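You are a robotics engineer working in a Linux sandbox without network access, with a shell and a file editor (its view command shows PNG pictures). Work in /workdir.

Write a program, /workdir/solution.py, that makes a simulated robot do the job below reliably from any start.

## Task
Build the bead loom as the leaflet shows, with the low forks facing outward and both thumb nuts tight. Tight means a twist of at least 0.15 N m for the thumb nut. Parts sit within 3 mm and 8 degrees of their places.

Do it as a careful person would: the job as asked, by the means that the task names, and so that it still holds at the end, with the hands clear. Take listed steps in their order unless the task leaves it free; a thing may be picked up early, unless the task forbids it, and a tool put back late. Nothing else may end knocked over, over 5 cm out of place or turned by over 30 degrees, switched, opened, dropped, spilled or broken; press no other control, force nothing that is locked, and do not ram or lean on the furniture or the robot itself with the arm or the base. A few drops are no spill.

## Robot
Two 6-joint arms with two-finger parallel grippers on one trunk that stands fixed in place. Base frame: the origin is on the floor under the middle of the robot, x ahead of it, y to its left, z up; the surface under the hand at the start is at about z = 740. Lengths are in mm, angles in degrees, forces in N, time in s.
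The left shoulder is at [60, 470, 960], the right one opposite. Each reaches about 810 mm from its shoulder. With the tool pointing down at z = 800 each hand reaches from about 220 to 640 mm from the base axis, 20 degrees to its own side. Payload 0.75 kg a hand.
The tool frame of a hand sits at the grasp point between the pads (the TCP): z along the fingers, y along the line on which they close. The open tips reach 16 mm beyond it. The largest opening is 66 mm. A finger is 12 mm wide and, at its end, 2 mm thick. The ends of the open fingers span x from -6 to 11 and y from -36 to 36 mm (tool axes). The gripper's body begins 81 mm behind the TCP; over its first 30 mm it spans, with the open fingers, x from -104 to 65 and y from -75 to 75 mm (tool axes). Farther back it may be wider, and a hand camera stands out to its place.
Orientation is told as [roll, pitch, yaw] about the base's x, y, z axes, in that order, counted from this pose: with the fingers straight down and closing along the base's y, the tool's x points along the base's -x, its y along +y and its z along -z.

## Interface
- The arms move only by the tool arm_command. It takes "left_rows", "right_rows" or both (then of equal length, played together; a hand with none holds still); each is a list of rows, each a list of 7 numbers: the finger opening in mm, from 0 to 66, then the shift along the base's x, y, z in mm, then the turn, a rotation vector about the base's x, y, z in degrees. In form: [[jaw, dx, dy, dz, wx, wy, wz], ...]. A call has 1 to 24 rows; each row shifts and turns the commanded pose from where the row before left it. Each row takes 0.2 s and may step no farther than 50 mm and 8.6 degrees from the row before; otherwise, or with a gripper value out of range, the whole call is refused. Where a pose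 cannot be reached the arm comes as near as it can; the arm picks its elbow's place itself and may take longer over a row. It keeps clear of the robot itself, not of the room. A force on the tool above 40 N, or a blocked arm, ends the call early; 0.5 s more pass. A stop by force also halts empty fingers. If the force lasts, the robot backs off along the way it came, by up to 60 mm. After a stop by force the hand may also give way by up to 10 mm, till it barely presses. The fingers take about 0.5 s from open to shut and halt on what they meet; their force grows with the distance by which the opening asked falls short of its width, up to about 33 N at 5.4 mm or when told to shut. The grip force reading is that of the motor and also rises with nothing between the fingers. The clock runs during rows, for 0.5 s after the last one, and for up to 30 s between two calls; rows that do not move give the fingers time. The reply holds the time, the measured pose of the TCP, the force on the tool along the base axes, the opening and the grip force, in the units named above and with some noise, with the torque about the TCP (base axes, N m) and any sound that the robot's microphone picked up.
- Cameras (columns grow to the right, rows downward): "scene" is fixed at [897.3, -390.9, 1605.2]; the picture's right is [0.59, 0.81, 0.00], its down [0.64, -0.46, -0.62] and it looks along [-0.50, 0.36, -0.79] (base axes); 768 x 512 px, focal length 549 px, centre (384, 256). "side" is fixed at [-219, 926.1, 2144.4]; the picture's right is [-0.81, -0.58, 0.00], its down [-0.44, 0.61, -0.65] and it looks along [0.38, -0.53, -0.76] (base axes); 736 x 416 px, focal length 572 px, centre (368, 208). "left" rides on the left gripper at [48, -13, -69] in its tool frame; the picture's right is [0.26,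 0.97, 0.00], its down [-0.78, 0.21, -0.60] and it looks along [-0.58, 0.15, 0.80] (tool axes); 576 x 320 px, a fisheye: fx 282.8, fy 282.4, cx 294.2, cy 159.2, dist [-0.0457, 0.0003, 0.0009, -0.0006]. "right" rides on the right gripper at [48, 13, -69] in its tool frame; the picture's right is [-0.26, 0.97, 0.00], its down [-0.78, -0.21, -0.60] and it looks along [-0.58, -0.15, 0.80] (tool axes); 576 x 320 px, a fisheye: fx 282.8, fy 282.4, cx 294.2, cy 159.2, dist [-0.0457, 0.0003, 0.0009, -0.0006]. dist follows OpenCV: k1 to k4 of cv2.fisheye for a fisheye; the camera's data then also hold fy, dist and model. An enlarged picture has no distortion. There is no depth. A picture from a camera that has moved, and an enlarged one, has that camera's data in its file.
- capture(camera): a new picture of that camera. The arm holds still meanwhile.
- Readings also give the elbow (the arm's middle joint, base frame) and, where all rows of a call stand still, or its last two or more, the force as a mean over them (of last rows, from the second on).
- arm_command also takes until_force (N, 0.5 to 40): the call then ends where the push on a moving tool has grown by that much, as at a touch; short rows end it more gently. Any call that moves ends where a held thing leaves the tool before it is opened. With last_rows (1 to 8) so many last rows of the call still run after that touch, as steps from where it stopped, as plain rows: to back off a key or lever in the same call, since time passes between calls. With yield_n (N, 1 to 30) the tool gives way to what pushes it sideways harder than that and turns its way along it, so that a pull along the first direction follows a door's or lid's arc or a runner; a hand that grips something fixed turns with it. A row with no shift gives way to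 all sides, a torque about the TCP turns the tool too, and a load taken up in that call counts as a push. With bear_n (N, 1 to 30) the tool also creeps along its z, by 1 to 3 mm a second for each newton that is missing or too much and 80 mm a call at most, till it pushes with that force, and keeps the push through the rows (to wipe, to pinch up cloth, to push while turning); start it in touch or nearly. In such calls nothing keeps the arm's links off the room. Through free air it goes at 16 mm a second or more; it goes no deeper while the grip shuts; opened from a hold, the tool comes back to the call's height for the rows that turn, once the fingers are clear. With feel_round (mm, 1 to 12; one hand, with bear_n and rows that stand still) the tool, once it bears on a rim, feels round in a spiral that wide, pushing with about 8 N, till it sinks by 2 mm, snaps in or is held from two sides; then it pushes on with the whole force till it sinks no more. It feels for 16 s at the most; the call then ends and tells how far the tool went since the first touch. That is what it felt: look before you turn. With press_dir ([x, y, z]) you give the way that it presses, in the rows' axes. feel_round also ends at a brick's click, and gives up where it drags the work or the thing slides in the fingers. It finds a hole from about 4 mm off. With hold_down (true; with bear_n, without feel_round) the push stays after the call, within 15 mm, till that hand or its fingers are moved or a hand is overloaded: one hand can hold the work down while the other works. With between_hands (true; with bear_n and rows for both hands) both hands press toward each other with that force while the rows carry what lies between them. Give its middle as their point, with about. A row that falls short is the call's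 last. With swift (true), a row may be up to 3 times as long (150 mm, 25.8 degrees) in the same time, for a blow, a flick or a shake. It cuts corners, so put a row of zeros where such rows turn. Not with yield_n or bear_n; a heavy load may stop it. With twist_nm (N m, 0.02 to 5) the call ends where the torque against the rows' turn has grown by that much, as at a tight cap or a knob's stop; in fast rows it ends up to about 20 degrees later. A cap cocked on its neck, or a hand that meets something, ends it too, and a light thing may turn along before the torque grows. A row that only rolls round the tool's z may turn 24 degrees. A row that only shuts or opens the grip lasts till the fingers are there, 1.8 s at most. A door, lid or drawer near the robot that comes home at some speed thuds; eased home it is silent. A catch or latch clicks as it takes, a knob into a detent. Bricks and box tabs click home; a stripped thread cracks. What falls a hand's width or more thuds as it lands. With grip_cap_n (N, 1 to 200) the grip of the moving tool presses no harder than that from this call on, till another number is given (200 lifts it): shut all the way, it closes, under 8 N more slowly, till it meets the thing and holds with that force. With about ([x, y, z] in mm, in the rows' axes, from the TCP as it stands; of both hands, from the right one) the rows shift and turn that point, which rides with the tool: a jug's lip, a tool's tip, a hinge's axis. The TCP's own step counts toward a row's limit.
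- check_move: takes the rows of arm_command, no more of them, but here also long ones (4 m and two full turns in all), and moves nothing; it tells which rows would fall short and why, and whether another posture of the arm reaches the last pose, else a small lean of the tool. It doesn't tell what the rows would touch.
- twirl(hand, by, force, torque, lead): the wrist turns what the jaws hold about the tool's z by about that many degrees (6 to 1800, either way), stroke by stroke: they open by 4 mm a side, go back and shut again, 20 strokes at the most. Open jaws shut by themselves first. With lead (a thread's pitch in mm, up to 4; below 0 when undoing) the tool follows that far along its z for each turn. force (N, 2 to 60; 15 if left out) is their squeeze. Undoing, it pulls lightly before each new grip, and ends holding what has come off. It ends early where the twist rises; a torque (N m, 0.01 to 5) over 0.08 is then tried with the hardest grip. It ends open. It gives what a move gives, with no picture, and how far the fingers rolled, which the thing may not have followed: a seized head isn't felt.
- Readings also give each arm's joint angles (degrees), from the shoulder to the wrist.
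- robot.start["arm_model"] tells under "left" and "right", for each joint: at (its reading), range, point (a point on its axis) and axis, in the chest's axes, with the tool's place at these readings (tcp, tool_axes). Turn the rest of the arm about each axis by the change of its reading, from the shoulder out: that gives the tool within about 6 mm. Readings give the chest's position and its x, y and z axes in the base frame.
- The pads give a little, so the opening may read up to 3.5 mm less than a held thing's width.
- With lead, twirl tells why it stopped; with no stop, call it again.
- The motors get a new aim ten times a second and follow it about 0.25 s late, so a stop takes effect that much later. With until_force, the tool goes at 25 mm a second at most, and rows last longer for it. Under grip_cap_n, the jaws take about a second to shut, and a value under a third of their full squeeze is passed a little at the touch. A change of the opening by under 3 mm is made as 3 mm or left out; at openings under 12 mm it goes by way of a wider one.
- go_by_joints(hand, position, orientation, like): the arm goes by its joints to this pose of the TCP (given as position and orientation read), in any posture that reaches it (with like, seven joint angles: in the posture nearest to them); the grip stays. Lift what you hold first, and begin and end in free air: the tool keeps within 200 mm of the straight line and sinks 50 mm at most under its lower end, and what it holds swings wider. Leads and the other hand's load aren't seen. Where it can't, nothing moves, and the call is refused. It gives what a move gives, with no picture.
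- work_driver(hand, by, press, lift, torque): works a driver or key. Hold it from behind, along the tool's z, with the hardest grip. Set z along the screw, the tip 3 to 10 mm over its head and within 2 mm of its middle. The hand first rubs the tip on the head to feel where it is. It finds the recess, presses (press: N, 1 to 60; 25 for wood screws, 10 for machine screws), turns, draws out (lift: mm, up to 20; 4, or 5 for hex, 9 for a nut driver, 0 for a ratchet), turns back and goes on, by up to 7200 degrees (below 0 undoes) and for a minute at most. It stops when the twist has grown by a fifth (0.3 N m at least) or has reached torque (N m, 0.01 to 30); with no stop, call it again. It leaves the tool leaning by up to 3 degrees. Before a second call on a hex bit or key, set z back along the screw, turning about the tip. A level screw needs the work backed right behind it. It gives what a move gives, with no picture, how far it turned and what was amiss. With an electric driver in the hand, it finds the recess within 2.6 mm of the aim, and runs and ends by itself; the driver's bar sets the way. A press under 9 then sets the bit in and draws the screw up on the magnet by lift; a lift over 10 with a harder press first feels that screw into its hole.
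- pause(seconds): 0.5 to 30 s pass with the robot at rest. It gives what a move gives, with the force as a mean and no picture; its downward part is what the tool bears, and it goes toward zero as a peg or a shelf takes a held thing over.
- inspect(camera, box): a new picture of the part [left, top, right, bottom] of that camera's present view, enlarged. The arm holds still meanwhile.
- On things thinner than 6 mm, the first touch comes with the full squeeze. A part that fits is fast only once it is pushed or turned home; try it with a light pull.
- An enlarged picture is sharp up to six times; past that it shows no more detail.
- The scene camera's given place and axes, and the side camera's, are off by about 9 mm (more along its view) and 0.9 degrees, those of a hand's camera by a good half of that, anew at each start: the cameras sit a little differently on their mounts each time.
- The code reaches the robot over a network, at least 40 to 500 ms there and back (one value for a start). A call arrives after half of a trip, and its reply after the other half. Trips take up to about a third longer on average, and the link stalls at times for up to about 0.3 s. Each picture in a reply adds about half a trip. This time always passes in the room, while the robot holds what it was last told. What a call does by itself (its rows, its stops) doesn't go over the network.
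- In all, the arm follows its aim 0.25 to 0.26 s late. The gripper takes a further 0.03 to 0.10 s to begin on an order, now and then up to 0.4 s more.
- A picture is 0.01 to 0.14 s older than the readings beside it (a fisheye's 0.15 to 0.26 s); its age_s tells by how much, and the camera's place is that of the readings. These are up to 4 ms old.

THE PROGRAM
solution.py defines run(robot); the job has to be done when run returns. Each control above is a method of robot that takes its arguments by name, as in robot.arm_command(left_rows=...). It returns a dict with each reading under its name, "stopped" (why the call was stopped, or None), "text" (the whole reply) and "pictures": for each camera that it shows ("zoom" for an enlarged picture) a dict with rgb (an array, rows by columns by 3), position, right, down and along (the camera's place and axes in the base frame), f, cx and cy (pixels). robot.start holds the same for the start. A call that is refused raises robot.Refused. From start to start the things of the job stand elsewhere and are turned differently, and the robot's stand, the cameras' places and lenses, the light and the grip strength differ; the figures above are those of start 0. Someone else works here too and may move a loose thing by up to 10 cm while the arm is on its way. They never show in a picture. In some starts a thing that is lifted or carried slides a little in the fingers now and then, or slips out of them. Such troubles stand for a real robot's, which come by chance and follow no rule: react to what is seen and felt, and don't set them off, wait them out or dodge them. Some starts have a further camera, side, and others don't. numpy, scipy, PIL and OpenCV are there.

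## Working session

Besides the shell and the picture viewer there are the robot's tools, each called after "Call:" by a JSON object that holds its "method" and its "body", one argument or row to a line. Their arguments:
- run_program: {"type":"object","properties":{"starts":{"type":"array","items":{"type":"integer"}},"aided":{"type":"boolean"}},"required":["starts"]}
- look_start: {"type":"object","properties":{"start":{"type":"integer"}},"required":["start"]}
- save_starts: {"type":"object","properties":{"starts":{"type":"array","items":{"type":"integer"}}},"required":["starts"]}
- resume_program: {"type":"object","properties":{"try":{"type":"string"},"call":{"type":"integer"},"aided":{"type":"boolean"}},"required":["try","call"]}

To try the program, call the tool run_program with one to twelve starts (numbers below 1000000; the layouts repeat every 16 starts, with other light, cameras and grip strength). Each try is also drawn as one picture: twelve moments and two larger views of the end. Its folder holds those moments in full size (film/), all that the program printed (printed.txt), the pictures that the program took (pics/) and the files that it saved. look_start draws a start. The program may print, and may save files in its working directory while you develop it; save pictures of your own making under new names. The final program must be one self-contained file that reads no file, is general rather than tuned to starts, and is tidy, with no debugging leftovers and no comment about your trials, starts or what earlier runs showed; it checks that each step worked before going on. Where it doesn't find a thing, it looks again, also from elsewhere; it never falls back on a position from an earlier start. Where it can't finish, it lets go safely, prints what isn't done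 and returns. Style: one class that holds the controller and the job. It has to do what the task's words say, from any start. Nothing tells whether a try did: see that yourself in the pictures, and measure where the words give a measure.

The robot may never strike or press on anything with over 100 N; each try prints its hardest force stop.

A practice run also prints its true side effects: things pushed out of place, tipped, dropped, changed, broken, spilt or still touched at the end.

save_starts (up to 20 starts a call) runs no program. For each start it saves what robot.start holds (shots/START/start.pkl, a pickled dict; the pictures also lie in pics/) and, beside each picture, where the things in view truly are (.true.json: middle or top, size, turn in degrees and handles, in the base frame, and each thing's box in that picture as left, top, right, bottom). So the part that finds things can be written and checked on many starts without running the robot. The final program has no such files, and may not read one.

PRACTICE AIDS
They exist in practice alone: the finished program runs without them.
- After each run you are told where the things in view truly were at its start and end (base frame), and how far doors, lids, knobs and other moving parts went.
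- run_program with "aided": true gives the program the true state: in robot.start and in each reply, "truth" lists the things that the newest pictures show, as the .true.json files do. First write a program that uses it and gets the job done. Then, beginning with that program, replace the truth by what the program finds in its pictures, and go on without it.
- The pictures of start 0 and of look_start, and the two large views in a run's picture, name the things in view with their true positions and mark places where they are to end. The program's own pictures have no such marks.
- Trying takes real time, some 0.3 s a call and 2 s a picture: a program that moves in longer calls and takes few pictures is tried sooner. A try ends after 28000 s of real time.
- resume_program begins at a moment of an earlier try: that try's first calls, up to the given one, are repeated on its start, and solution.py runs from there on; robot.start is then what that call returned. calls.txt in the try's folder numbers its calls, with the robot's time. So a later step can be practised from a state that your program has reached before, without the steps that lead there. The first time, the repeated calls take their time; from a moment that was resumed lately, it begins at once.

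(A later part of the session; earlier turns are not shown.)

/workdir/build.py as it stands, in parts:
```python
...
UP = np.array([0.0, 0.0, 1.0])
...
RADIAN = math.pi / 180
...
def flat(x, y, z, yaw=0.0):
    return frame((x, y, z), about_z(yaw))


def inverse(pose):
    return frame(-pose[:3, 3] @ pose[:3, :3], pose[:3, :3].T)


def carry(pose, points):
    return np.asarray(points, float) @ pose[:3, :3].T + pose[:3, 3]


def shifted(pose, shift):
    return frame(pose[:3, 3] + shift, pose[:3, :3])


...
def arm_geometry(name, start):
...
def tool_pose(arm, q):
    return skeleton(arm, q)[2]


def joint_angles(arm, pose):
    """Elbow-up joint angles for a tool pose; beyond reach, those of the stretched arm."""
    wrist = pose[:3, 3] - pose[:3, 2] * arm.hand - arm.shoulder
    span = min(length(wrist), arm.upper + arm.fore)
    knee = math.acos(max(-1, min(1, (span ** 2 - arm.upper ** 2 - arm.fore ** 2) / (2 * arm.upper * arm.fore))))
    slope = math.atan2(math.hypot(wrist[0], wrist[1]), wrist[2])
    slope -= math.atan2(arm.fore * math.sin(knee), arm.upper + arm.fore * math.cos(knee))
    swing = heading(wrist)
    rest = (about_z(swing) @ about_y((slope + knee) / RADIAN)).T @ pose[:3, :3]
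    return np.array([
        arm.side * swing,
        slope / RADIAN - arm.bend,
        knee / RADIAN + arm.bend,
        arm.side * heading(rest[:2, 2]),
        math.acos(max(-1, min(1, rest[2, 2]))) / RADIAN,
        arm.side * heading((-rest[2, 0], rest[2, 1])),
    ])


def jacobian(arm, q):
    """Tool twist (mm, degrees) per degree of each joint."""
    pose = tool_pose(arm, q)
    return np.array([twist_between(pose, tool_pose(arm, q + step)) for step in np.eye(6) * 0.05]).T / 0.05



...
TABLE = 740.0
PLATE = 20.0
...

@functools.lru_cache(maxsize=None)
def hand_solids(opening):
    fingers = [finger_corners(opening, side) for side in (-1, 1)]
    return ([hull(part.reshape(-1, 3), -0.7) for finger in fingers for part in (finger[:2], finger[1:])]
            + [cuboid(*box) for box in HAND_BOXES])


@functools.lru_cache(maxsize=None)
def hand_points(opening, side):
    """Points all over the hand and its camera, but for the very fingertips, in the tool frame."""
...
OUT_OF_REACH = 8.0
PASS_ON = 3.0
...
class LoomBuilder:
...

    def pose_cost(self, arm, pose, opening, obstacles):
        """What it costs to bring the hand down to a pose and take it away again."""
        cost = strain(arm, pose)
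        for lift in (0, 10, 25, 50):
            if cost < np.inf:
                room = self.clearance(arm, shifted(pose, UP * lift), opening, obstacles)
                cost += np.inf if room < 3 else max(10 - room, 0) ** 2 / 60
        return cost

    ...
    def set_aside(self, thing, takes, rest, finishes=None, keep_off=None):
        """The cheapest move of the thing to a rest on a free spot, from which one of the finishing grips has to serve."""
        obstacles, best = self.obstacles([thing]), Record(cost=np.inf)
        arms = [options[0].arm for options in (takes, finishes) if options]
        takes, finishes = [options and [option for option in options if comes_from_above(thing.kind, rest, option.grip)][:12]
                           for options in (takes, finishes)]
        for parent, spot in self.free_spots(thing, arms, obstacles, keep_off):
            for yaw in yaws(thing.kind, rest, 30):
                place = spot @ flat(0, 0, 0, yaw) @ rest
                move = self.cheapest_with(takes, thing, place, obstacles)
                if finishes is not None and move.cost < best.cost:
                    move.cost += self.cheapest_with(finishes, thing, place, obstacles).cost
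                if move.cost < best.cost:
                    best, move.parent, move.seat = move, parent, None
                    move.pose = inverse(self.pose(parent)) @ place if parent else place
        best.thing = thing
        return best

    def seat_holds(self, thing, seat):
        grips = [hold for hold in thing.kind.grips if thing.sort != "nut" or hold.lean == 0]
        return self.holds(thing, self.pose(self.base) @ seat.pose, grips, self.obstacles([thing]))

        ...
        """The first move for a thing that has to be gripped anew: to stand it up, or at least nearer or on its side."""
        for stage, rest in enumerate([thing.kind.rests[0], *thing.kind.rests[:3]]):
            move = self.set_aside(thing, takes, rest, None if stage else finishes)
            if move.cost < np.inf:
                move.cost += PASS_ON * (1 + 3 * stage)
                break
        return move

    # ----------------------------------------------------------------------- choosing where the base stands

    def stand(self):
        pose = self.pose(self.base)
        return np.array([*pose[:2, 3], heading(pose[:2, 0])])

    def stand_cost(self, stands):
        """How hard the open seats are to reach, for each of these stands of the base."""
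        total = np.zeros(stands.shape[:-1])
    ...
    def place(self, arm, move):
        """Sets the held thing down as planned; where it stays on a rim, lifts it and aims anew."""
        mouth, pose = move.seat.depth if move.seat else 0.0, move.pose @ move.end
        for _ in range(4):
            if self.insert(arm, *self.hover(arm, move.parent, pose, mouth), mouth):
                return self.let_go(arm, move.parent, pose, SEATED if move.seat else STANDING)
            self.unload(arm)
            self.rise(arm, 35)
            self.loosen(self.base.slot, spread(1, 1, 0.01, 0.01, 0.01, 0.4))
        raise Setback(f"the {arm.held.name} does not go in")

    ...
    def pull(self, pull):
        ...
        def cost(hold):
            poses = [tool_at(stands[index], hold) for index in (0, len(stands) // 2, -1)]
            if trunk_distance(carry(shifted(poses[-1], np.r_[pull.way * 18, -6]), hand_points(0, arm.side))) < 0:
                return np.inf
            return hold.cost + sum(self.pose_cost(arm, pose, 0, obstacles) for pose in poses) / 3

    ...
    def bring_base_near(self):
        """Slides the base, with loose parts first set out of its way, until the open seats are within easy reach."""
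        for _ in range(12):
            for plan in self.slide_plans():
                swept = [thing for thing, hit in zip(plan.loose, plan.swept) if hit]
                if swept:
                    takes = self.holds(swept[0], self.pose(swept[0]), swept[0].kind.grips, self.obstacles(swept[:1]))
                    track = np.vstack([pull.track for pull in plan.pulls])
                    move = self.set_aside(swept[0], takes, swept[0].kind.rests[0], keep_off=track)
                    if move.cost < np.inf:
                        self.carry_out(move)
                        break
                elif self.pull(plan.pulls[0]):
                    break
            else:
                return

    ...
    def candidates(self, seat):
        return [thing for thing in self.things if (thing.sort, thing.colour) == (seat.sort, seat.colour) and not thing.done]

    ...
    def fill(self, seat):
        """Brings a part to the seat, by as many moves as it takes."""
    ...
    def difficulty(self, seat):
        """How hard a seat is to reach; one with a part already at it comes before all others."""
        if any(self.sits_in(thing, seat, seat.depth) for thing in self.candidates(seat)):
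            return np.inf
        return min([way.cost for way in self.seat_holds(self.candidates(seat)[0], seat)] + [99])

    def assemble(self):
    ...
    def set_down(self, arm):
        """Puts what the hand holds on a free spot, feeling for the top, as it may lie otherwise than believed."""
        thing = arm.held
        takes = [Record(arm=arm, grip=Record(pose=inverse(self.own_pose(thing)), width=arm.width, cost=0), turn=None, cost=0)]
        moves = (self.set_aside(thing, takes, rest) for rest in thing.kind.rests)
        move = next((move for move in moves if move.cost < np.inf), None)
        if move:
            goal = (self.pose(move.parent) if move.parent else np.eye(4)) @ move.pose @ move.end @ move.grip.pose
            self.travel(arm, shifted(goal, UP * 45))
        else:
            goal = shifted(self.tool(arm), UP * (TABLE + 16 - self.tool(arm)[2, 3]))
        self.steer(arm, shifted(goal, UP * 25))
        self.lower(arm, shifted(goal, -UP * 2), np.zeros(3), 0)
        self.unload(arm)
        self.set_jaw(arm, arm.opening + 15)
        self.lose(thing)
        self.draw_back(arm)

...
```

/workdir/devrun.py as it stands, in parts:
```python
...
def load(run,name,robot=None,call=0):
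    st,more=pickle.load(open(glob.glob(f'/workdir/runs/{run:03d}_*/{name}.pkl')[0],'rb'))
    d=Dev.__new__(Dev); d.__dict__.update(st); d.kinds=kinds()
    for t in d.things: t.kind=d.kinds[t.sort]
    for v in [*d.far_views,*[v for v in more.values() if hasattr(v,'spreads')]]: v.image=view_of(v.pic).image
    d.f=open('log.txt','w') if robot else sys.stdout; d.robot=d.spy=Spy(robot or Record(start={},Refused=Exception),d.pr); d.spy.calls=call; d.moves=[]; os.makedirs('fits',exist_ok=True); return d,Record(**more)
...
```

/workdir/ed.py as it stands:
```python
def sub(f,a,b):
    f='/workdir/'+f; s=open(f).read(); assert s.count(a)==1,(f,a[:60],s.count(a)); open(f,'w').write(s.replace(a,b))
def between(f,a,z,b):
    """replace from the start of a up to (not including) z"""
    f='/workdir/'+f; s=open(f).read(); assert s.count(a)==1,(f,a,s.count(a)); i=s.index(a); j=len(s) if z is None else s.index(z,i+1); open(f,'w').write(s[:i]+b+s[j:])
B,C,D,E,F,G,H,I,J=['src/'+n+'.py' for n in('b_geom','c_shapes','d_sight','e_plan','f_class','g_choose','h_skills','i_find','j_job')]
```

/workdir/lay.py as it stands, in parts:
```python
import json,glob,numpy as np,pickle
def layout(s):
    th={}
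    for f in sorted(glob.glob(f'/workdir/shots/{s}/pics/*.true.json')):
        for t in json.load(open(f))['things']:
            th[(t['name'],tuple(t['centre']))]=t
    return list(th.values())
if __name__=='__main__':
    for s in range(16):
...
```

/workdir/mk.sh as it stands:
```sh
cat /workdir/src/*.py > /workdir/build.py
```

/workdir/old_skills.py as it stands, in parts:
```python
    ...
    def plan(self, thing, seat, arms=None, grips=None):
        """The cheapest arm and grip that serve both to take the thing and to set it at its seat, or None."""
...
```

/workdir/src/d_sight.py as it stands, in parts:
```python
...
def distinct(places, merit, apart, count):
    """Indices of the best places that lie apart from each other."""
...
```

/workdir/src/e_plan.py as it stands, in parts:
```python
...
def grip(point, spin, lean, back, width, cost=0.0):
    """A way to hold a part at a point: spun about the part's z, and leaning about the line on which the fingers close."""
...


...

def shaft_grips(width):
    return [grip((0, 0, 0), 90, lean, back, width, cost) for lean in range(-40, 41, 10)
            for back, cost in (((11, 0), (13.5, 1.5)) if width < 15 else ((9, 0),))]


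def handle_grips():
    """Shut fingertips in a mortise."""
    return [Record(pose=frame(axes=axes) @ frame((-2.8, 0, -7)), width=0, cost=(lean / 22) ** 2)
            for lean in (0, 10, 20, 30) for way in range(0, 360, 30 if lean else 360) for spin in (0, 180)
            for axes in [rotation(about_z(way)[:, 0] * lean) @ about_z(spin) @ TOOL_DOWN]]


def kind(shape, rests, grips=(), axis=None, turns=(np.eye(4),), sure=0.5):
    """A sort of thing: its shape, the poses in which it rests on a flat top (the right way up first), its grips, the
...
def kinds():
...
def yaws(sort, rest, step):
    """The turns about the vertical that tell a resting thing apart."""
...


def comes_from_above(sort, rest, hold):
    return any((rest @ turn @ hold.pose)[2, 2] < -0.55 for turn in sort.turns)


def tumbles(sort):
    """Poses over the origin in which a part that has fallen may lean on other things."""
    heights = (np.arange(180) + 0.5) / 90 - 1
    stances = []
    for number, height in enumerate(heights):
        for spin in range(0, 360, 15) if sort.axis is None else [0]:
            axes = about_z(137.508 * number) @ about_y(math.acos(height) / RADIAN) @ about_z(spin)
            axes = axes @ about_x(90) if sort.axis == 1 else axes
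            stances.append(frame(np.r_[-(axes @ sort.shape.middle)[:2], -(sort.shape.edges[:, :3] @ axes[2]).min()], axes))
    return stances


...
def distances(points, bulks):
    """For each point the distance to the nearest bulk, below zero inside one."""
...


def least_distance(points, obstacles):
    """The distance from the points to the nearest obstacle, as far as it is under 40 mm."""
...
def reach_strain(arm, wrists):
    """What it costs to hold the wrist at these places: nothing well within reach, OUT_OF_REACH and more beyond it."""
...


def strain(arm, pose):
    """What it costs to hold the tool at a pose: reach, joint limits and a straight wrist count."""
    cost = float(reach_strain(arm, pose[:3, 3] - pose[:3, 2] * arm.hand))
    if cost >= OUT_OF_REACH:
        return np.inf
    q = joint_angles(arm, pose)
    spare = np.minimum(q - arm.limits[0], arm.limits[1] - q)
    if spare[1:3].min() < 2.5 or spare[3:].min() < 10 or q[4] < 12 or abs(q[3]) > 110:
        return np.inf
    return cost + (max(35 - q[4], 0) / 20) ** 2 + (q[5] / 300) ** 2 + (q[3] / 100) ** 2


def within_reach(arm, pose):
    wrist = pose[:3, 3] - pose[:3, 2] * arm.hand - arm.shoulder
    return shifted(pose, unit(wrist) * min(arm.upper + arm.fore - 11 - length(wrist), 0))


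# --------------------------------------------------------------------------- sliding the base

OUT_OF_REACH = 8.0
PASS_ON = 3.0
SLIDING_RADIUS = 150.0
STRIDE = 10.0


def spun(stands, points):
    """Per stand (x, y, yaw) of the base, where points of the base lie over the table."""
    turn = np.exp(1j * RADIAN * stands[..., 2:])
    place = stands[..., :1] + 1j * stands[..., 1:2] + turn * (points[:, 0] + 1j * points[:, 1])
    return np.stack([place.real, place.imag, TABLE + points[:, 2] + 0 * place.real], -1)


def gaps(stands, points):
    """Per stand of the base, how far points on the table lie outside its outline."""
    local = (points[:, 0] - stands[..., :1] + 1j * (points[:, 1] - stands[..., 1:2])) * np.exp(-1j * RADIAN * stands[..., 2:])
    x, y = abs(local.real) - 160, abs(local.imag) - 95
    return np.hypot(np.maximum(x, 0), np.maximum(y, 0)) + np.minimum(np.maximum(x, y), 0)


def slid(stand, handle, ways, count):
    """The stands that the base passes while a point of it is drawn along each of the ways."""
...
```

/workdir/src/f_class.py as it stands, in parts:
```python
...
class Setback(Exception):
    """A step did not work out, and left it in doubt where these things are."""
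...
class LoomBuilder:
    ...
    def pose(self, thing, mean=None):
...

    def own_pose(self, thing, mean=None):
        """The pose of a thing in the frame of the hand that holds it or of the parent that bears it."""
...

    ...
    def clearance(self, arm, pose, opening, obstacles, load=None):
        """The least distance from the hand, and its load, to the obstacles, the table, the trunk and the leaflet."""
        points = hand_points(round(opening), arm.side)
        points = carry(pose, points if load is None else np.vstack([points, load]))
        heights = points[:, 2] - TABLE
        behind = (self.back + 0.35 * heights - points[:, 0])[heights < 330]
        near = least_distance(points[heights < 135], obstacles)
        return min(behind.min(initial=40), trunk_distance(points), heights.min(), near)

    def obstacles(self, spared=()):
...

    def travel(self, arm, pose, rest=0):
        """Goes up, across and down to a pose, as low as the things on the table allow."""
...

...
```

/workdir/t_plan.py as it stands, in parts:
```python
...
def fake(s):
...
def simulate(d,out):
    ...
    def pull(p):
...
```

```bash
cd /workdir && python3 - <<'X'
from ed import *
sub(F,'''        points = hand_points(round(opening), arm.side)
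        points = carry(pose, points if load is None else np.vstack([points, load]))
''','''        hand = hand_points(round(opening), arm.side)
        points = carry(pose, hand) + UP * np.maximum(hand[:, 2:] - 2, 0) / 2
        points = points if load is None else np.vstack([points, carry(pose, load)])
''')
sub(F,'''to the obstacles, the table, the trunk and the leaflet."""''','''to the obstacles, the table, the trunk and the leaflet.

        The fingertips count as a little higher than they are: they may come close to what lies under them."""''')
X
cat > t_tumble.py <<'E'
from t_plan import *
import copy
s=int(sys.argv[1]); rng=np.random.default_rng(s); d=fake(s); out=[]; simulate(d,out); d.bring_base_near()
for step in d.steps:
    seat=max(step,key=d.difficulty); th=d.candidates(seat)[0]; home=d.pose(th)[:3,3]
    state=[(t.rest,t.parent,t.done) for t in d.things]; others=[t for t in d.candidates(seat) if t is not th]
    for k,rest in enumerate(th.kind.rests):
        if k==0 and th.kind.axis==2: continue
        for n in range(4):
            for _ in range(200):
                p=(home if n<3 else d.pose(d.base)[:3,3])+rng.normal(size=3)*(50,50,0); aboard=gaps(d.stand(),p[None]*1.)[0]<0
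                P=flat(p[0],p[1],TABLE+PLATE*aboard,rng.uniform(0,360))@rest; pts=carry(P,th.kind.shape.edges[:,:3])
                if least_distance(pts+UP*3,d.obstacles([th]))>1.5 and d.front+10<p[0]<d.back-40: break
            d.put(th,inverse(d.pose(d.base))@P if aboard else P,np.eye(6),d.base if aboard else None)
            for t in others: t.done=True
            out.clear(); t0=time.time()
            try: d.fill(seat)
            except Setback as e: out.append('FAIL '+str(e)[:12])
            print(th.sort,k,P[:2,3].round(),'B'*int(aboard),' '.join(out),f'{time.time()-t0:.0f}s',flush=True)
            seat.thing=None
            for t,(a,b,c) in zip(d.things,state): t.rest,t.parent,t.done=a,b,c
    while any(not x.thing for x in step): d.fill(max((x for x in step if not x.thing),key=d.difficulty))
E
(python3 t_tumble.py 9 > /tmp/p1 2>&1 & python3 t_tumble.py 4 > /tmp/p2 2>&1; wait); cat /tmp/p1; grep FAIL /tmp/p2; python3 t_plan.py 13
```

```text
spool 1 [ 513. -140.]  spo:r-54(6.8) 0s
spool 1 [ 520. -220.]  spo>T:r-90(26.3) spo>T:r-90(25.2) spo>T:r-90(25.2) spo>T:r-90(25.2) spo>T:r-90(25.2) spo>T:r-90(25.2) FAIL the red spoo 5s
spool 1 [550. -26.]  spo:r45(7.3) 1s
spool 1 [322.  49.] B spo>T:l99(26.2) spo:l-54(8.9) 2s
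nut 1 [265. 333.]  nut>B:l45(10.1) nut:l0(0.7) 0s
nut 1 [296. 307.]  nut>T:l99(25.2) nut>T:l99(25.2) nut>T:l99(25.2) nut>T:l99(25.2) nut>T:l99(25.2) nut>T:l99(25.2) FAIL the thumb nu 4s
nut 1 [338. 270.]  nut>B:l45(9.4) nut:l0(0.7) 0s
nut 1 [254. -71.] B nut>T:r90(25.3) nut>T:r90(25.1) nut>T:r90(25.1) nut>T:r90(25.1) nut>T:r90(25.1) nut>T:r90(25.1) FAIL the thumb nu 3s
nut 2 [294. 348.]  nut>T:l-144(28.4) nut>B:l36(9.3) nut:r0(0.0) 1s
nut 2 [294. 376.]  nut>T:l-144(28.4) nut>B:l36(9.3) nut:r0(0.0) 1s
nut 2 [280. 275.]  nut>T:l-144(28.4) nut>B:l36(9.5) nut:r0(0.0) 1s
nut 2 [402. -87.] B nut>B:r135(28.3) nut>B:r36(9.4) nut:r0(0.0) 1s
cup 1 [ 302. -254.]  cup>T:r90(25.2) cup>B:r90(25.2) cup:r-54(9.4) 2s
cup 1 [ 269. -309.]  cup:r36(5.1) 0s
cup 1 [ 264. -244.]  cup:r36(4.6) 0s
cup 1 [ 390. -107.] B cup:r36(5.9) 1s
cup 2 [ 320. -338.]  cup>T:r135(27.9) cup:r36(5.8) 2s
cup 2 [ 297. -270.]  cup>T:r135(27.9) cup:r36(5.8) 2s
cup 2 [ 346. -236.]  cup>T:r-144(28.1) cup>T:r90(25.2) cup>B:r90(25.2) cup:r-54(9.4) 3s
cup 2 [295.  71.] B cup>T:l135(28.0) cup>T:l90(25.2) cup>T:l90(25.2) cup>T:l90(25.2) cup>T:l90(25.2) cup>T:l90(25.2) FAIL the bead cup 5s
upright 0 [538. 207.]  upr>B:l0(4.2) upr:r-9(0.8) 1s
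upright 0 [568. 191.]  upr>B:l-9(4.2) upr:r0(0.6) 1s
upright 0 [537. 258.]  upr>B:l-9(4.3) upr:r0(0.7) 1s
upright 0 [393.  43.] B upr>B:l-9(4.3) upr:r0(0.7) 1s
upright 1 [581. 361.]  upr>T:l-90e(28.5) upr>B:l-54e(14.3) upr:r0(0.5) 1s
upright 1 [543. 273.]  upr>B:l54e(16.4) upr:r0(0.5) 0s
upright 1 [620. 245.]  upr>B:l45e(13.5) upr:r0(0.5) 1s
upright 1 [355.   4.] B upr>B:r45e(13.3) upr:r0(0.4) 0s
upright 2 [549. 303.]  upr>B:l45e(14.1) upr:r0(0.5) 0s
upright 2 [559. 248.]  upr>T:l99e(37.5) upr>T:l90e(37.3) upr>T:l90e(37.2) upr>T:l90e(37.2) upr>T:l90e(37.2) upr>T:l90e(37.2) FAIL the upright  3s
upright 2 [561. 194.]  upr>B:l45e(14.5) upr:r0(0.5) 1s
upright 2 [ 424. -151.] B upr:r-54e(13.0) 0s
upright 3 [505. 221.]  FAIL no grip brin 0s
upright 3 [541. 407.]  upr>B:l-54(10.9) upr:r0(0.5) 0s
upright 3 [593. 271.]  upr>B:l36(8.9) upr:r0(0.5) 1s
upright 3 [357.  88.] B upr>B:l-45(9.9) upr:r0(0.5) 1s
upright 4 [554. 141.]  upr:l45(8.4) 1s
upright 4 [470. 185.]  upr>B:l54(11.2) upr:r-9(0.6) 0s
upright 4 [598. 356.]  upr:l-45(8.1) 1s
upright 4 [394. -28.] B upr:r36(6.2) 1s
roller 0 [ 541. -148.]  rol:r-10(2.3) 0s
roller 0 [ 572. -304.]  rol:r-10(2.1) 0s
roller 0 [ 389. -275.]  rol:r10(3.0) 0s
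roller 0 [394.  19.] B rol:l-10(0.5) 0s
bar 0 [ 603. -301.]  bar:r-10(1.0) 0s
bar 0 [ 571. -428.]  bar:r-10(1.0) 0s
bar 0 [ 397. -268.]  bar:r10(1.9) 0s
bar 0 [443. -52.] B bar:r10(1.4) 0s
spool 1 [576. 121.]  spo>T:l108(26.4) spo>T:l90(25.2) spo>T:l90(25.2) spo>T:l90(25.2) spo>T:l90(25.2) spo>T:l90(25.2) FAIL the teal spo 5s
nut 1 [337. 434.]  nut>T:l99(25.2) nut>T:l90(25.1) nut>T:l90(25.1) nut>T:l90(25.1) nut>T:l90(25.1) nut>T:l90(25.1) FAIL the thumb nu 3s
nut 1 [492. 285.]  nut>T:l-90(25.1) nut>T:l-90(25.1) nut>T:l-90(25.1) nut>T:l-90(25.1) nut>T:l-90(25.1) nut>T:l-90(25.1) FAIL the thumb nu 2s
nut 2 [352. 423.]  nut>T:l-144(28.3) nut>T:l90(25.1) nut>T:l90(25.1) nut>T:l90(25.1) nut>T:l90(25.1) nut>T:l90(25.1) FAIL the thumb nu 3s
cup 1 [377. -28.] B FAIL no grip brin 0s
cup 2 [383.   3.] B cup>T:l135(28.1) cup>T:l90(25.2) cup>T:l90(25.2) cup>T:l90(25.2) cup>T:l90(25.2) cup>T:l90(25.2) FAIL the bead cup 4s
upright 0 [652. 194.]  FAIL no grip brin 0s
upright 1 [506. 251.]  upr>T:l90e(28.3) upr>T:l90e(28.2) upr>T:l90e(28.2) upr>T:l90e(28.2) upr>T:l90e(28.2) upr>T:l90e(28.2) FAIL the upright  3s
upright 1 [710. 205.]  FAIL no grip brin 0s
upright 2 [601. 194.]  FAIL no grip brin 0s
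upright 2 [649. 209.]  FAIL no grip brin 0s
upright 3 [623. 184.]  FAIL no grip brin 0s
upright 3 [700. 232.]  FAIL no grip brin 0s
upright 3 [429.  57.] B FAIL no grip brin 0s
upright 4 [618. 171.]  FAIL no grip brin 0s
upright 4 [676. 227.]  FAIL no grip brin 0s
upright 4 [691. 177.]  FAIL no grip brin 0s
upright 4 [424. -43.] B FAIL no grip brin 0s
roller 0 [ 511. -151.] B FAIL no grip brin 0s
roller 0 [364. -60.] B FAIL no grip brin 0s
bar 0 [ 614. -170.]  FAIL no grip brin 0s
13 [476.  48. -92.] spo>T:r0(0.2) PULLr80>[429, 59, -107] spo:r-36(5.5) spo>B:r-9(4.0) spo:l-9(0.6) nut:l0(0.0) nut>B:r-27(6.1) nut:l0(0.6) cup:r-27(2.5) upr:l9(1.4) upr>B:l-18(5.4) upr:r-9(1.1) upr:l0(0.7) upr:l-18(2.2) rol:r0(0.2) rol>B:r10(5.1) rol:l-10(0.7) bar:r0(0.2) bar>B:r20(5.8) bar:l-10(0.8) 14s
```

```bash
cd /workdir && python3 - <<'X'
from ed import *
between(B,'def joint_angles(','def jacobian(','''def joint_angles(arm, pose):
    """Elbow-up joint angles for one or many tool poses; beyond reach, those of the stretched arm."""
    x, y, z = (pose[..., :3, 3] - pose[..., :3, 2] * arm.hand - arm.shoulder).T
    knee = np.arccos(np.clip((x * x + y * y + z * z - arm.upper ** 2 - arm.fore ** 2) / (2 * arm.upper * arm.fore), -1, 1))
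    slope = np.arctan2(np.hypot(x, y), z) - np.arctan2(arm.fore * np.sin(knee), arm.upper + arm.fore * np.cos(knee))
    swing, pitch = np.arctan2(y, x), slope + knee
    east, north, up = np.moveaxis(pose[..., :3, :3].T, 1, 0)
    outward, across = east * np.cos(swing) + north * np.sin(swing), north * np.cos(swing) - east * np.sin(swing)
    below, along = outward * np.cos(pitch) - up * np.sin(pitch), outward * np.sin(pitch) + up * np.cos(pitch)
    angles = np.array([swing, slope, knee, np.arctan2(across[2], below[2]), np.arccos(np.clip(along[2], -1, 1)),
                       np.arctan2(along[1], -along[0])]).T / RADIAN
    return angles * (arm.side, 1, 1, arm.side, 1, arm.side) + (0, -arm.bend, arm.bend, 0, 0, 0)


''')
between(E,'def strain(','def within_reach(','''def strain(arm, pose):
    """What it costs to hold the tool at one or many poses: reach, joint limits and a straight wrist count."""
    cost, q = reach_strain(arm, pose[..., :3, 3] - pose[..., :3, 2] * arm.hand), joint_angles(arm, pose)
    spare = np.minimum(q - arm.limits[0], arm.limits[1] - q)
    roll, bend, spin = q[..., 3], q[..., 4], q[..., 5]
    barred = (cost >= OUT_OF_REACH) | (spare < (0, 2.5, 2.5, 10, 10, 10)).any(-1) | (bend < 12) | (abs(roll) > 110)
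    return np.where(barred, np.inf, cost + (np.maximum(35 - bend, 0) / 20) ** 2 + (spin / 300) ** 2 + (roll / 100) ** 2)


def grip_costs(arm, places, grips, turns):
    """Per place, grip and turn of a part onto itself, what the grip costs as far as the arm and the table decide it."""
    tools = np.array(places)[:, None, None] @ np.array(turns) @ np.array([hold.pose for hold in grips])[:, None]
    costs, steep = np.full(tools.shape[:3], np.inf), tools[..., 2, 2] < -0.5
    tools, corners = tools[steep], hand_corners(arm.side)
    low = (tools[:, 2, :3] @ corners.T).min(1, initial=0) + tools[:, 2, 3] < TABLE - 2
    costs[steep] = np.where(low, np.inf, strain(arm, tools) + (np.arccos(np.minimum(-tools[:, 2, 2], 1)) / RADIAN / 42) ** 2)
    return costs + np.array([hold.cost / 2 for hold in grips])[:, None]


def cheapest_path(costs, tolls, ends):
    """The cheapest way from place 0 to one of the end places, as (place, grip) pairs: taken up, set down, and so on.

    costs holds a row for each place and a column for each grip; the toll of a place is paid for setting down there."""
    values = np.where(ends, tolls, np.inf)
    while True:
        onward = costs + values[:, None]
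        totals = costs + onward.min(0)
        better = np.where(ends, values, totals.min(1) + tolls)
        if np.array_equal(better, values):
            break
        values = better
    path, place = [], 0
    while not ends[place] and totals[place].min() < np.inf:
        hold = totals[place].argmin()
        path += [(place, hold), (onward[:, hold].argmin(), hold)]
        place = path[-1][0]
    return path, totals[0].min()


''')
between(E,'def comes_from_above(','def tumbles(','')
s=open(C).read(); open(C,'w').write(s+'''

@functools.lru_cache(maxsize=None)
def hand_corners(side):
    points = hand_points(28, side)
    return points[ConvexHull(points).vertices]
''')
between(E,'def shaft_grips(','def handle_grips(','''def shaft_grips(width):
    choices = [(0, 9 if width > 15 else 11, 0), (0, 13.5, 1.5), (-26, 12, 3), (26, 12, 3)]
    return [grip((0, along, 0), 90, lean, back, width, cost) for lean in range(-40, 41, 10) for along, back, cost in choices]


''')
between(G,'    def pose_cost(','    # ----------------------------------------------------------------------- choosing where','''    def room_cost(self, arm, pose, opening, obstacles):
        """What the lack of room costs when the hand comes down to a pose and goes up again."""
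        cost = 0.0
        for lift in (0, 10, 25, 50):
            room = self.clearance(arm, shifted(pose, UP * lift), opening, obstacles)
            if room < 3:
                return np.inf
            cost += max(10 - room, 0) ** 2 / 80
        return cost

    def best_turn(self, arm, thing, place, hold, rough, obstacles):
        """The full cost of a grip on the thing at a place, and the turn of the thing onto itself that makes it least."""
        best, obstacles = (np.inf, None), obstacles + [(place, thing.kind)]
        for index in np.argsort(rough):
            if rough[index] >= best[0]:
                break
            turn = thing.kind.turns[index]
            cost = rough[index] + self.room_cost(arm, place @ turn @ hold.pose, min(hold.width + 16, 66), obstacles)
            if cost < best[0]:
                best = cost, turn
        return best

    def berth(self, parent, pose, toll=0.0, seat=None):
        """A place for a part, on the table or on a parent."""
        return Record(parent=parent, pose=pose, place=self.pose(parent) @ pose if parent else pose, toll=toll, seat=seat)

    def free_berths(self, thing, rests, keep_off=None):
        """Places on the table and on the base, within reach of either arm or both, where the thing may rest like this."""
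        size = thing.kind.size if len(rests) == 1 else max(thing.kind.size, thing.kind.shape.radius)
        spots = [self.berth(None, flat(x, y, TABLE)) for x in np.arange(self.front + size + 10, self.back - 90, 25)
                 for y in range(-450, 451, 25)]
        spots = [spot for spot in spots if keep_off is None or gaps(keep_off, spot.place[None, :3, 3]).min() > 65]
        spots += [self.berth(self.base, flat(x, y, PLATE)) for x in range(-70, 71, 20) for y in range(-5, 76, 20) if y + size < 105]
        places = np.array([spot.place[:3, 3] for spot in spots])
        room = np.min([distances(carry(inverse(pose), places + UP * 15), sort.shape.bulks) if sort is not self.base.kind else
                       np.where(places[:, 2] > TABLE + 1, 99, distances(carry(inverse(pose), places), sort.shape.bulks))
                       for pose, sort in self.obstacles([thing])], 0) - size
        tolls = np.where(room < 12, np.inf, np.maximum(45 - room, 0) ** 2 / 600)
        tolls += np.linalg.norm(places - self.pose(thing)[:3, 3], axis=1) / 800
        spans = [np.linalg.norm(places[:, :2] - arm.shoulder[:2], axis=1) for arm in self.arms]
        left, right = [(np.maximum(span - 500, 0) ** 2 + np.maximum(380 - span, 0) ** 2) / 4000 for span in spans]
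        chosen = {index for far, count in ((left, 3), (right, 3), (left + right, 5))
                  for index in distinct(places, -tolls - far, 38, count)}
        return [self.berth(spots[index].parent, spots[index].pose @ flat(0, 0, 0, yaw) @ rest, PASS_ON + tolls[index] / 2)
                for index in sorted(chosen) for rest in rests for yaw in yaws(thing.kind, rest, 30)]

    def route(self, thing, goals, stops=()):
        """The first move on the thing's cheapest way to one of the goals, on which it may be gripped anew at the stops."""
        arms, grips = self.arms, thing.kind.grips
        if thing.holder:
            arms, grips = [thing.holder], [Record(pose=inverse(self.own_pose(thing)), width=thing.holder.width, cost=0, lean=0)]
        berths = [self.berth(None, self.pose(thing), np.inf), *stops, *goals]
        holds, obstacles, turns = list(itertools.product(arms, grips)), self.obstacles([thing]), {}
        rough = np.hstack([grip_costs(arm, [berth.place for berth in berths], grips, thing.kind.turns) for arm in arms])
        if thing.sort == "nut" and berths[-1].seat:
            rough[-1, [hold.lean != 0 for _, hold in holds]] = np.inf
        costs, tolls = rough.min(2), np.array([berth.toll for berth in berths])
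        if thing.holder:
            costs[0], turns[0, 0] = 0.0, np.eye(4)
        while True:
            path, cost = cheapest_path(costs, tolls, np.arange(len(berths)) > len(stops))
            if not path:
                return Record(cost=np.inf)
            if all(edge in turns for edge in path):
                (arm, hold), berth = holds[path[0][1]], berths[path[1][0]]
                return Record(thing=thing, arm=arm, grip=hold, start=turns[path[0]], parent=berth.parent, seat=berth.seat,
                              pose=berth.pose @ turns[path[1]], cost=cost)
            for place, index in set(path) - set(turns):
                costs[place, index], turns[place, index] = self.best_turn(
                    holds[index][0], thing, berths[place].place, holds[index][1], rough[place, index], obstacles)

    def next_move(self, things, seat):
        """The first move on the cheapest way of one of the things to the seat."""
        goals = [self.berth(self.base, seat.pose, seat=seat)]
        for rests in (things[0].kind.rests[:1], things[0].kind.rests):
            move = min((self.route(thing, goals, self.free_berths(thing, rests)) for thing in things), key=lambda move: move.cost)
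            if move.cost < np.inf:
                return move
        raise Setback(f"no grip brings the {things[0].name} to its place", *things)

''')
sub(H,'''                    takes = self.holds(swept[0], self.pose(swept[0]), swept[0].kind.grips, self.obstacles(swept[:1]))
                    track = np.vstack([pull.track for pull in plan.pulls])
                    move = self.set_aside(swept[0], takes, swept[0].kind.rests[0], keep_off=track)
''','''                    track = np.vstack([pull.track for pull in plan.pulls])
                    move = self.route(swept[0], self.free_berths(swept[0], swept[0].kind.rests[:1], track))
''')
sub(H,'move.pose @ move.end\n        for _','move.pose\n        for _')
sub(H,'sum(self.pose_cost(arm, pose, 0, obstacles) for pose in poses) / 3','sum(strain(arm, pose) + self.room_cost(arm, pose, 0, obstacles) for pose in poses) / 3')
sub(J,'''        return min([way.cost for way in self.seat_holds(self.candidates(seat)[0], seat)] + [99])
''','''        sort, place = self.kinds[seat.sort], self.pose(self.base) @ seat.pose
        return min(99, *[grip_costs(arm, [place], sort.grips, sort.turns).min() for arm in self.arms])
''')
between(J,'        takes = [Record(arm=arm','            self.travel(arm, shifted(goal, UP * 45))','''        moves = (self.route(thing, self.free_berths(thing, rests)) for rests in (thing.kind.rests[:1], thing.kind.rests))
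        move = next((move for move in moves if move.cost < np.inf), None)
        if move:
            goal = self.berth(move.parent, move.pose).place @ move.grip.pose
''')
X
sh mk.sh; python3 - <<'E'
from dev import *
st=pickle.load(open('shots/0/start.pkl','rb'))
for n in('left','right'):
    a=arm_geometry(n,st); rng=np.random.default_rng(0); Q=rng.uniform((-60,-30,0,-100,10,-170),(60,60,100,100,110,170),(5,6)); Ps=np.array([tool_pose(a,q) for q in Q])
    print(abs(joint_angles(a,Ps)-Q).max(),abs(joint_angles(a,Ps[0])-Q[0]).max())
E
(python3 t_plan.py 0 1 2 3 4 5 6 7 > /tmp/p1 2>&1 & python3 t_plan.py 8 9 10 11 12 13 14 15 > /tmp/p2 2>&1; wait); cat /tmp/p1 /tmp/p2 | sed 's/([0-9.]*)//g'
```

```text
16.790991801251522 14.26022124310557
16.790984617066194 14.260214058920026
0 [461.  -3.  83.] spo>B:l0 PULLl150>[354, 62, 101] PULLr80>[356, 128, 91] spo:l0 spo>B:r-9 spo:l0 nut:l0 nut>B:r-9 nut:l0 cup>B:r-9 cup:l0 upr:l-9 upr:l0 upr:l0 upr:l0 rol:r0 rol>B:r0 rol:l0 bar:r0 bar>B:r0 bar:l0 13s
1 [465.  56.  71.] PULLr130>[357, -15, 68] spo:r9 spo:l-27 nut:r0 nut>B:l9 nut:r0 cup:r18 upr:l0 upr:l0 upr>B:l0 upr:r0 upr:l-18 rol:r0 rol:r0 bar:r0 bar:r0 8s
2 [ 483. -105.   44.] PULLl190>[382, -99, 80] spo:r0 spo>B:l-36 spo:r0 nut:r0 nut>B:l-9 nut:r0 cup:r-9 upr:l9 upr:l0 upr>B:l-9 upr:r0 upr>B:l-18 upr:r0 rol:r0 rol:r0 bar:r0 bar:r0 7s
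3 [378. -14.  94.] PULLr40>[368, -47, 89] spo:r-18 spo>B:l0 spo:r0 nut:r0 nut>B:l0 nut:r0 cup:r18 upr>B:l0 upr:r0 upr:l0 upr:l-27 upr:l9 rol:r10 rol:r0 bar:r0 bar:r0 8s
4 [479.  24. -92.] nut>T:r0 PULLl120>[400, -50, -81] spo:l-27 spo:r0 nut:l0 nut:r0 cup:r0 upr:l-9 upr>B:l-9 upr:r-9 upr>B:l-18 upr:r-9 upr:l-27 rol:r-10 rol:r-10 bar:r-10 bar:r-10 10s
5 [ 514.  -53. -104.] spo>T:l0 PULLl160>[416, -43, -75] spo:l0 spo:r0 nut:l0 nut:r0 cup:r0 upr>B:l-9 upr:r-18 upr:l0 upr>B:l-18e upr:r-9 upr:l-18e rol:r-10 rol:r0 bar:r-10 bar:r0 10s
6 [469. -35.  18.] PULLr50>[423, -52, 16] PULLl190>[394, 80, 46] PULLr220>[400, -49, 85] spo:r-9 spo>B:l0 spo:r0 nut:r0 nut>B:l0 nut:r0 cup:r-18 upr:l0 upr>B:l-9 upr:r0 upr:l18 upr:l-36 rol:r0 rol:r0 bar:r0 bar:r-10 14s
7 [561. -33. -98.] spo>T:r0 PULLl190>[466, -106, -64] PULLr100>[405, -74, -81] spo:l-18 spo:r0 nut:r0 nut>B:l-18 nut:r0 cup:r0 upr:l-9 upr>B:l-9 upr:r-9 upr>B:l-9 upr:r-9 upr:l9 rol:r-10 rol:r-10 bar:r-10 bar:r-10 12s
8 [559.  45.  96.] nut>T:l0 nut>T:r0 PULLl180>[447, 59, 129] PULLr210>[356, 144, 91] spo:l-18 spo>B:r-9 spo:l0 nut:l0 nut>B:r-9 nut:l0 cup>B:r-9 cup:l0 upr:l0 upr:l0 upr:l0 upr:l0 rol:r0 rol>B:r-20 rol:l0 bar:r0 bar>T:r0 bar:l0 16s
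9 [401.  -8. -92.] PULLl70>[353, -38, -83] spo:r-9 spo:l0 nut:r0 nut:l0 cup:r0 upr>B:l-9 upr:r0 upr>B:l-9 upr:r0 upr:l0 upr:l0 rol:r-10 rol:r0 bar:r-10 bar:r0 8s
10 [472.  45.  79.] nut>B:l0 PULLl160>[364, 80, 104] PULLl80>[361, 136, 91] spo:l0 spo:r-36 nut:l0 nut:l0 cup>B:r-9 cup:l0 upr:l-9 upr:l0 upr:l0 upr:l0 rol:r0 rol>B:r-20 rol:l0 bar:r0 bar>T:r0 bar:l0 14s
11 [462. -21. -17.] PULLr70>[414, -49, -7] spo:r0 spo:l18 nut:r0 nut>B:l9 nut:r0 cup:r0 upr:l-27 upr>B:l-9 upr:r-18 upr:l-9 upr:l0 rol:r-10 rol:r0 bar:r-10 bar:r0 7s
12 [459. -39. 174.] spo>T:l0 PULLr200>[375, 47, 139] PULLl160>[388, 132, 109] spo:l-9 spo>B:r-9 spo:l0 nut>B:r-9 nut:l0 nut>B:l-18 nut:l0 cup>B:r-9 cup:l0 upr:l-9 upr:l-9 upr:l0 upr:l0 rol:r-10 rol>B:r-20 rol:l0 bar:r-10 bar>B:r0 bar:l0 14s
13 [476.  48. -92.] spo>T:r0 PULLr80>[429, 59, -107] spo:r-36 spo>B:r-9 spo:l-9 nut:l0 nut>B:r-27 nut:l0 cup:r-27 upr:l9 upr>B:l-18 upr:r-9 upr:l0 upr:l-18 rol:r0 rol>B:r10 rol:l-10 bar:r0 bar>B:r20 bar:l0 10s
14 [541.  -8. -92.] nut>T:r0 PULLl130>[464, -25, -68] PULLr120>[395, -54, -90] spo:r0 spo:l0 nut:r0 nut:l0 cup:r-36 upr:l-9 upr>B:l-9 upr:r-9 upr>B:l-18e upr:r-9 upr:l-18e rol:r-10 rol:r0 bar:r-10 bar:r0 12s
15 [438.  86. -13.] PULLl100>[366, 43, 0] spo:r0 spo:l9 nut:r0 nut:l0 cup:r-27 upr:l-18 upr:l0 upr:l0 upr:l0 rol:r-20 rol:r10 bar:r20 bar:r-10 7s
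```

```bash
cd /workdir && (python3 t_tumble.py 9 > /tmp/p1 2>&1 & python3 t_tumble.py 4 > /tmp/p2 2>&1; wait); sed 's/([0-9.]*)//g' /tmp/p1 | head -42; echo; grep FAIL /tmp/p1 /tmp/p2
```

```text
spool 1 [ 513. -140.]  spo:r-54 0s
spool 1 [ 520. -220.]  spo>B:r-90 spo:r36 0s
spool 1 [550. -26.]  spo:r45 0s
spool 1 [322.  49.] B spo>B:l-108 spo:r36 0s
nut 1 [265. 333.]  nut>B:l45 nut:l0 0s
nut 1 [296. 307.]  nut>B:l-99 nut>B:r36 nut:r0 1s
nut 1 [338. 270.]  nut>B:l45 nut:l0 0s
nut 1 [254. -71.] B nut>B:r90 nut>B:r36 nut:r0 1s
nut 2 [294. 348.]  nut>B:l-144 nut>B:r36 nut:r0 1s
nut 2 [294. 376.]  nut>B:l-144 nut>B:r36 nut:r0 1s
nut 2 [280. 275.]  nut>B:l-144 nut>B:r36 nut:r0 1s
nut 2 [402. -87.] B nut>B:r-135 nut>B:r36 nut:r0 1s
cup 1 [ 302. -254.]  cup>B:r90 cup:r36 0s
cup 1 [ 269. -309.]  cup:r36 0s
cup 1 [ 264. -244.]  cup:r36 0s
cup 1 [ 390. -107.] B cup:r36 0s
cup 2 [ 320. -338.]  cup>T:r126 cup:r36 0s
cup 2 [ 297. -270.]  cup>B:r126 cup:r36 0s
cup 2 [ 346. -236.]  cup>B:r126 cup:r36 0s
cup 2 [295.  71.] B cup>B:l-126 cup:r36 0s
upright 0 [538. 207.]  upr>B:l-9 upr:r0 0s
upright 0 [568. 191.]  upr>B:l-9 upr:r0 0s
upright 0 [537. 258.]  upr>B:l-9 upr:r0 0s
upright 0 [393.  43.] B upr>B:l-9 upr:r0 0s
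upright 1 [581. 361.]  upr>B:l-90e upr>B:l-45e upr:r0 1s
upright 1 [543. 273.]  upr>B:l54e upr:r0 0s
upright 1 [620. 245.]  upr>B:l45e upr:r0 0s
upright 1 [355.   4.] B upr>T:r45e upr:r0 0s
upright 2 [549. 303.]  upr>B:l45e upr:r0 0s
upright 2 [559. 248.]  upr>B:l-99e upr:r45e 1s
upright 2 [561. 194.]  upr>B:l45e upr:r0 0s
upright 2 [ 424. -151.] B upr:r-54e 0s
upright 3 [505. 221.]  upr>B:l-99 upr:r36 0s
upright 3 [541. 407.]  upr>B:l-54 upr:r0 0s
upright 3 [593. 271.]  upr>B:l36 upr:r0 0s
upright 3 [357.  88.] B upr>B:l-45 upr:r0 0s
upright 4 [554. 141.]  upr:l45 0s
upright 4 [470. 185.]  upr>B:l54 upr:r0 0s
upright 4 [598. 356.]  upr:l-45 0s
upright 4 [394. -28.] B upr:r36 0s
roller 0 [ 541. -148.]  rol:r-10 0s
roller 0 [ 572. -304.]  rol:r-10 0s

/tmp/p2:cup 1 [377. -28.] B FAIL no grip brin 1s
/tmp/p2:upright 0 [652. 194.]  FAIL no grip brin 0s
/tmp/p2:upright 1 [710. 205.]  FAIL no grip brin 0s
/tmp/p2:upright 2 [601. 194.]  FAIL no grip brin 0s
/tmp/p2:upright 2 [649. 209.]  FAIL no grip brin 0s
/tmp/p2:upright 3 [700. 232.]  FAIL no grip brin 0s
/tmp/p2:upright 4 [676. 227.]  FAIL no grip brin 0s
/tmp/p2:upright 4 [691. 177.]  FAIL no grip brin 0s
```

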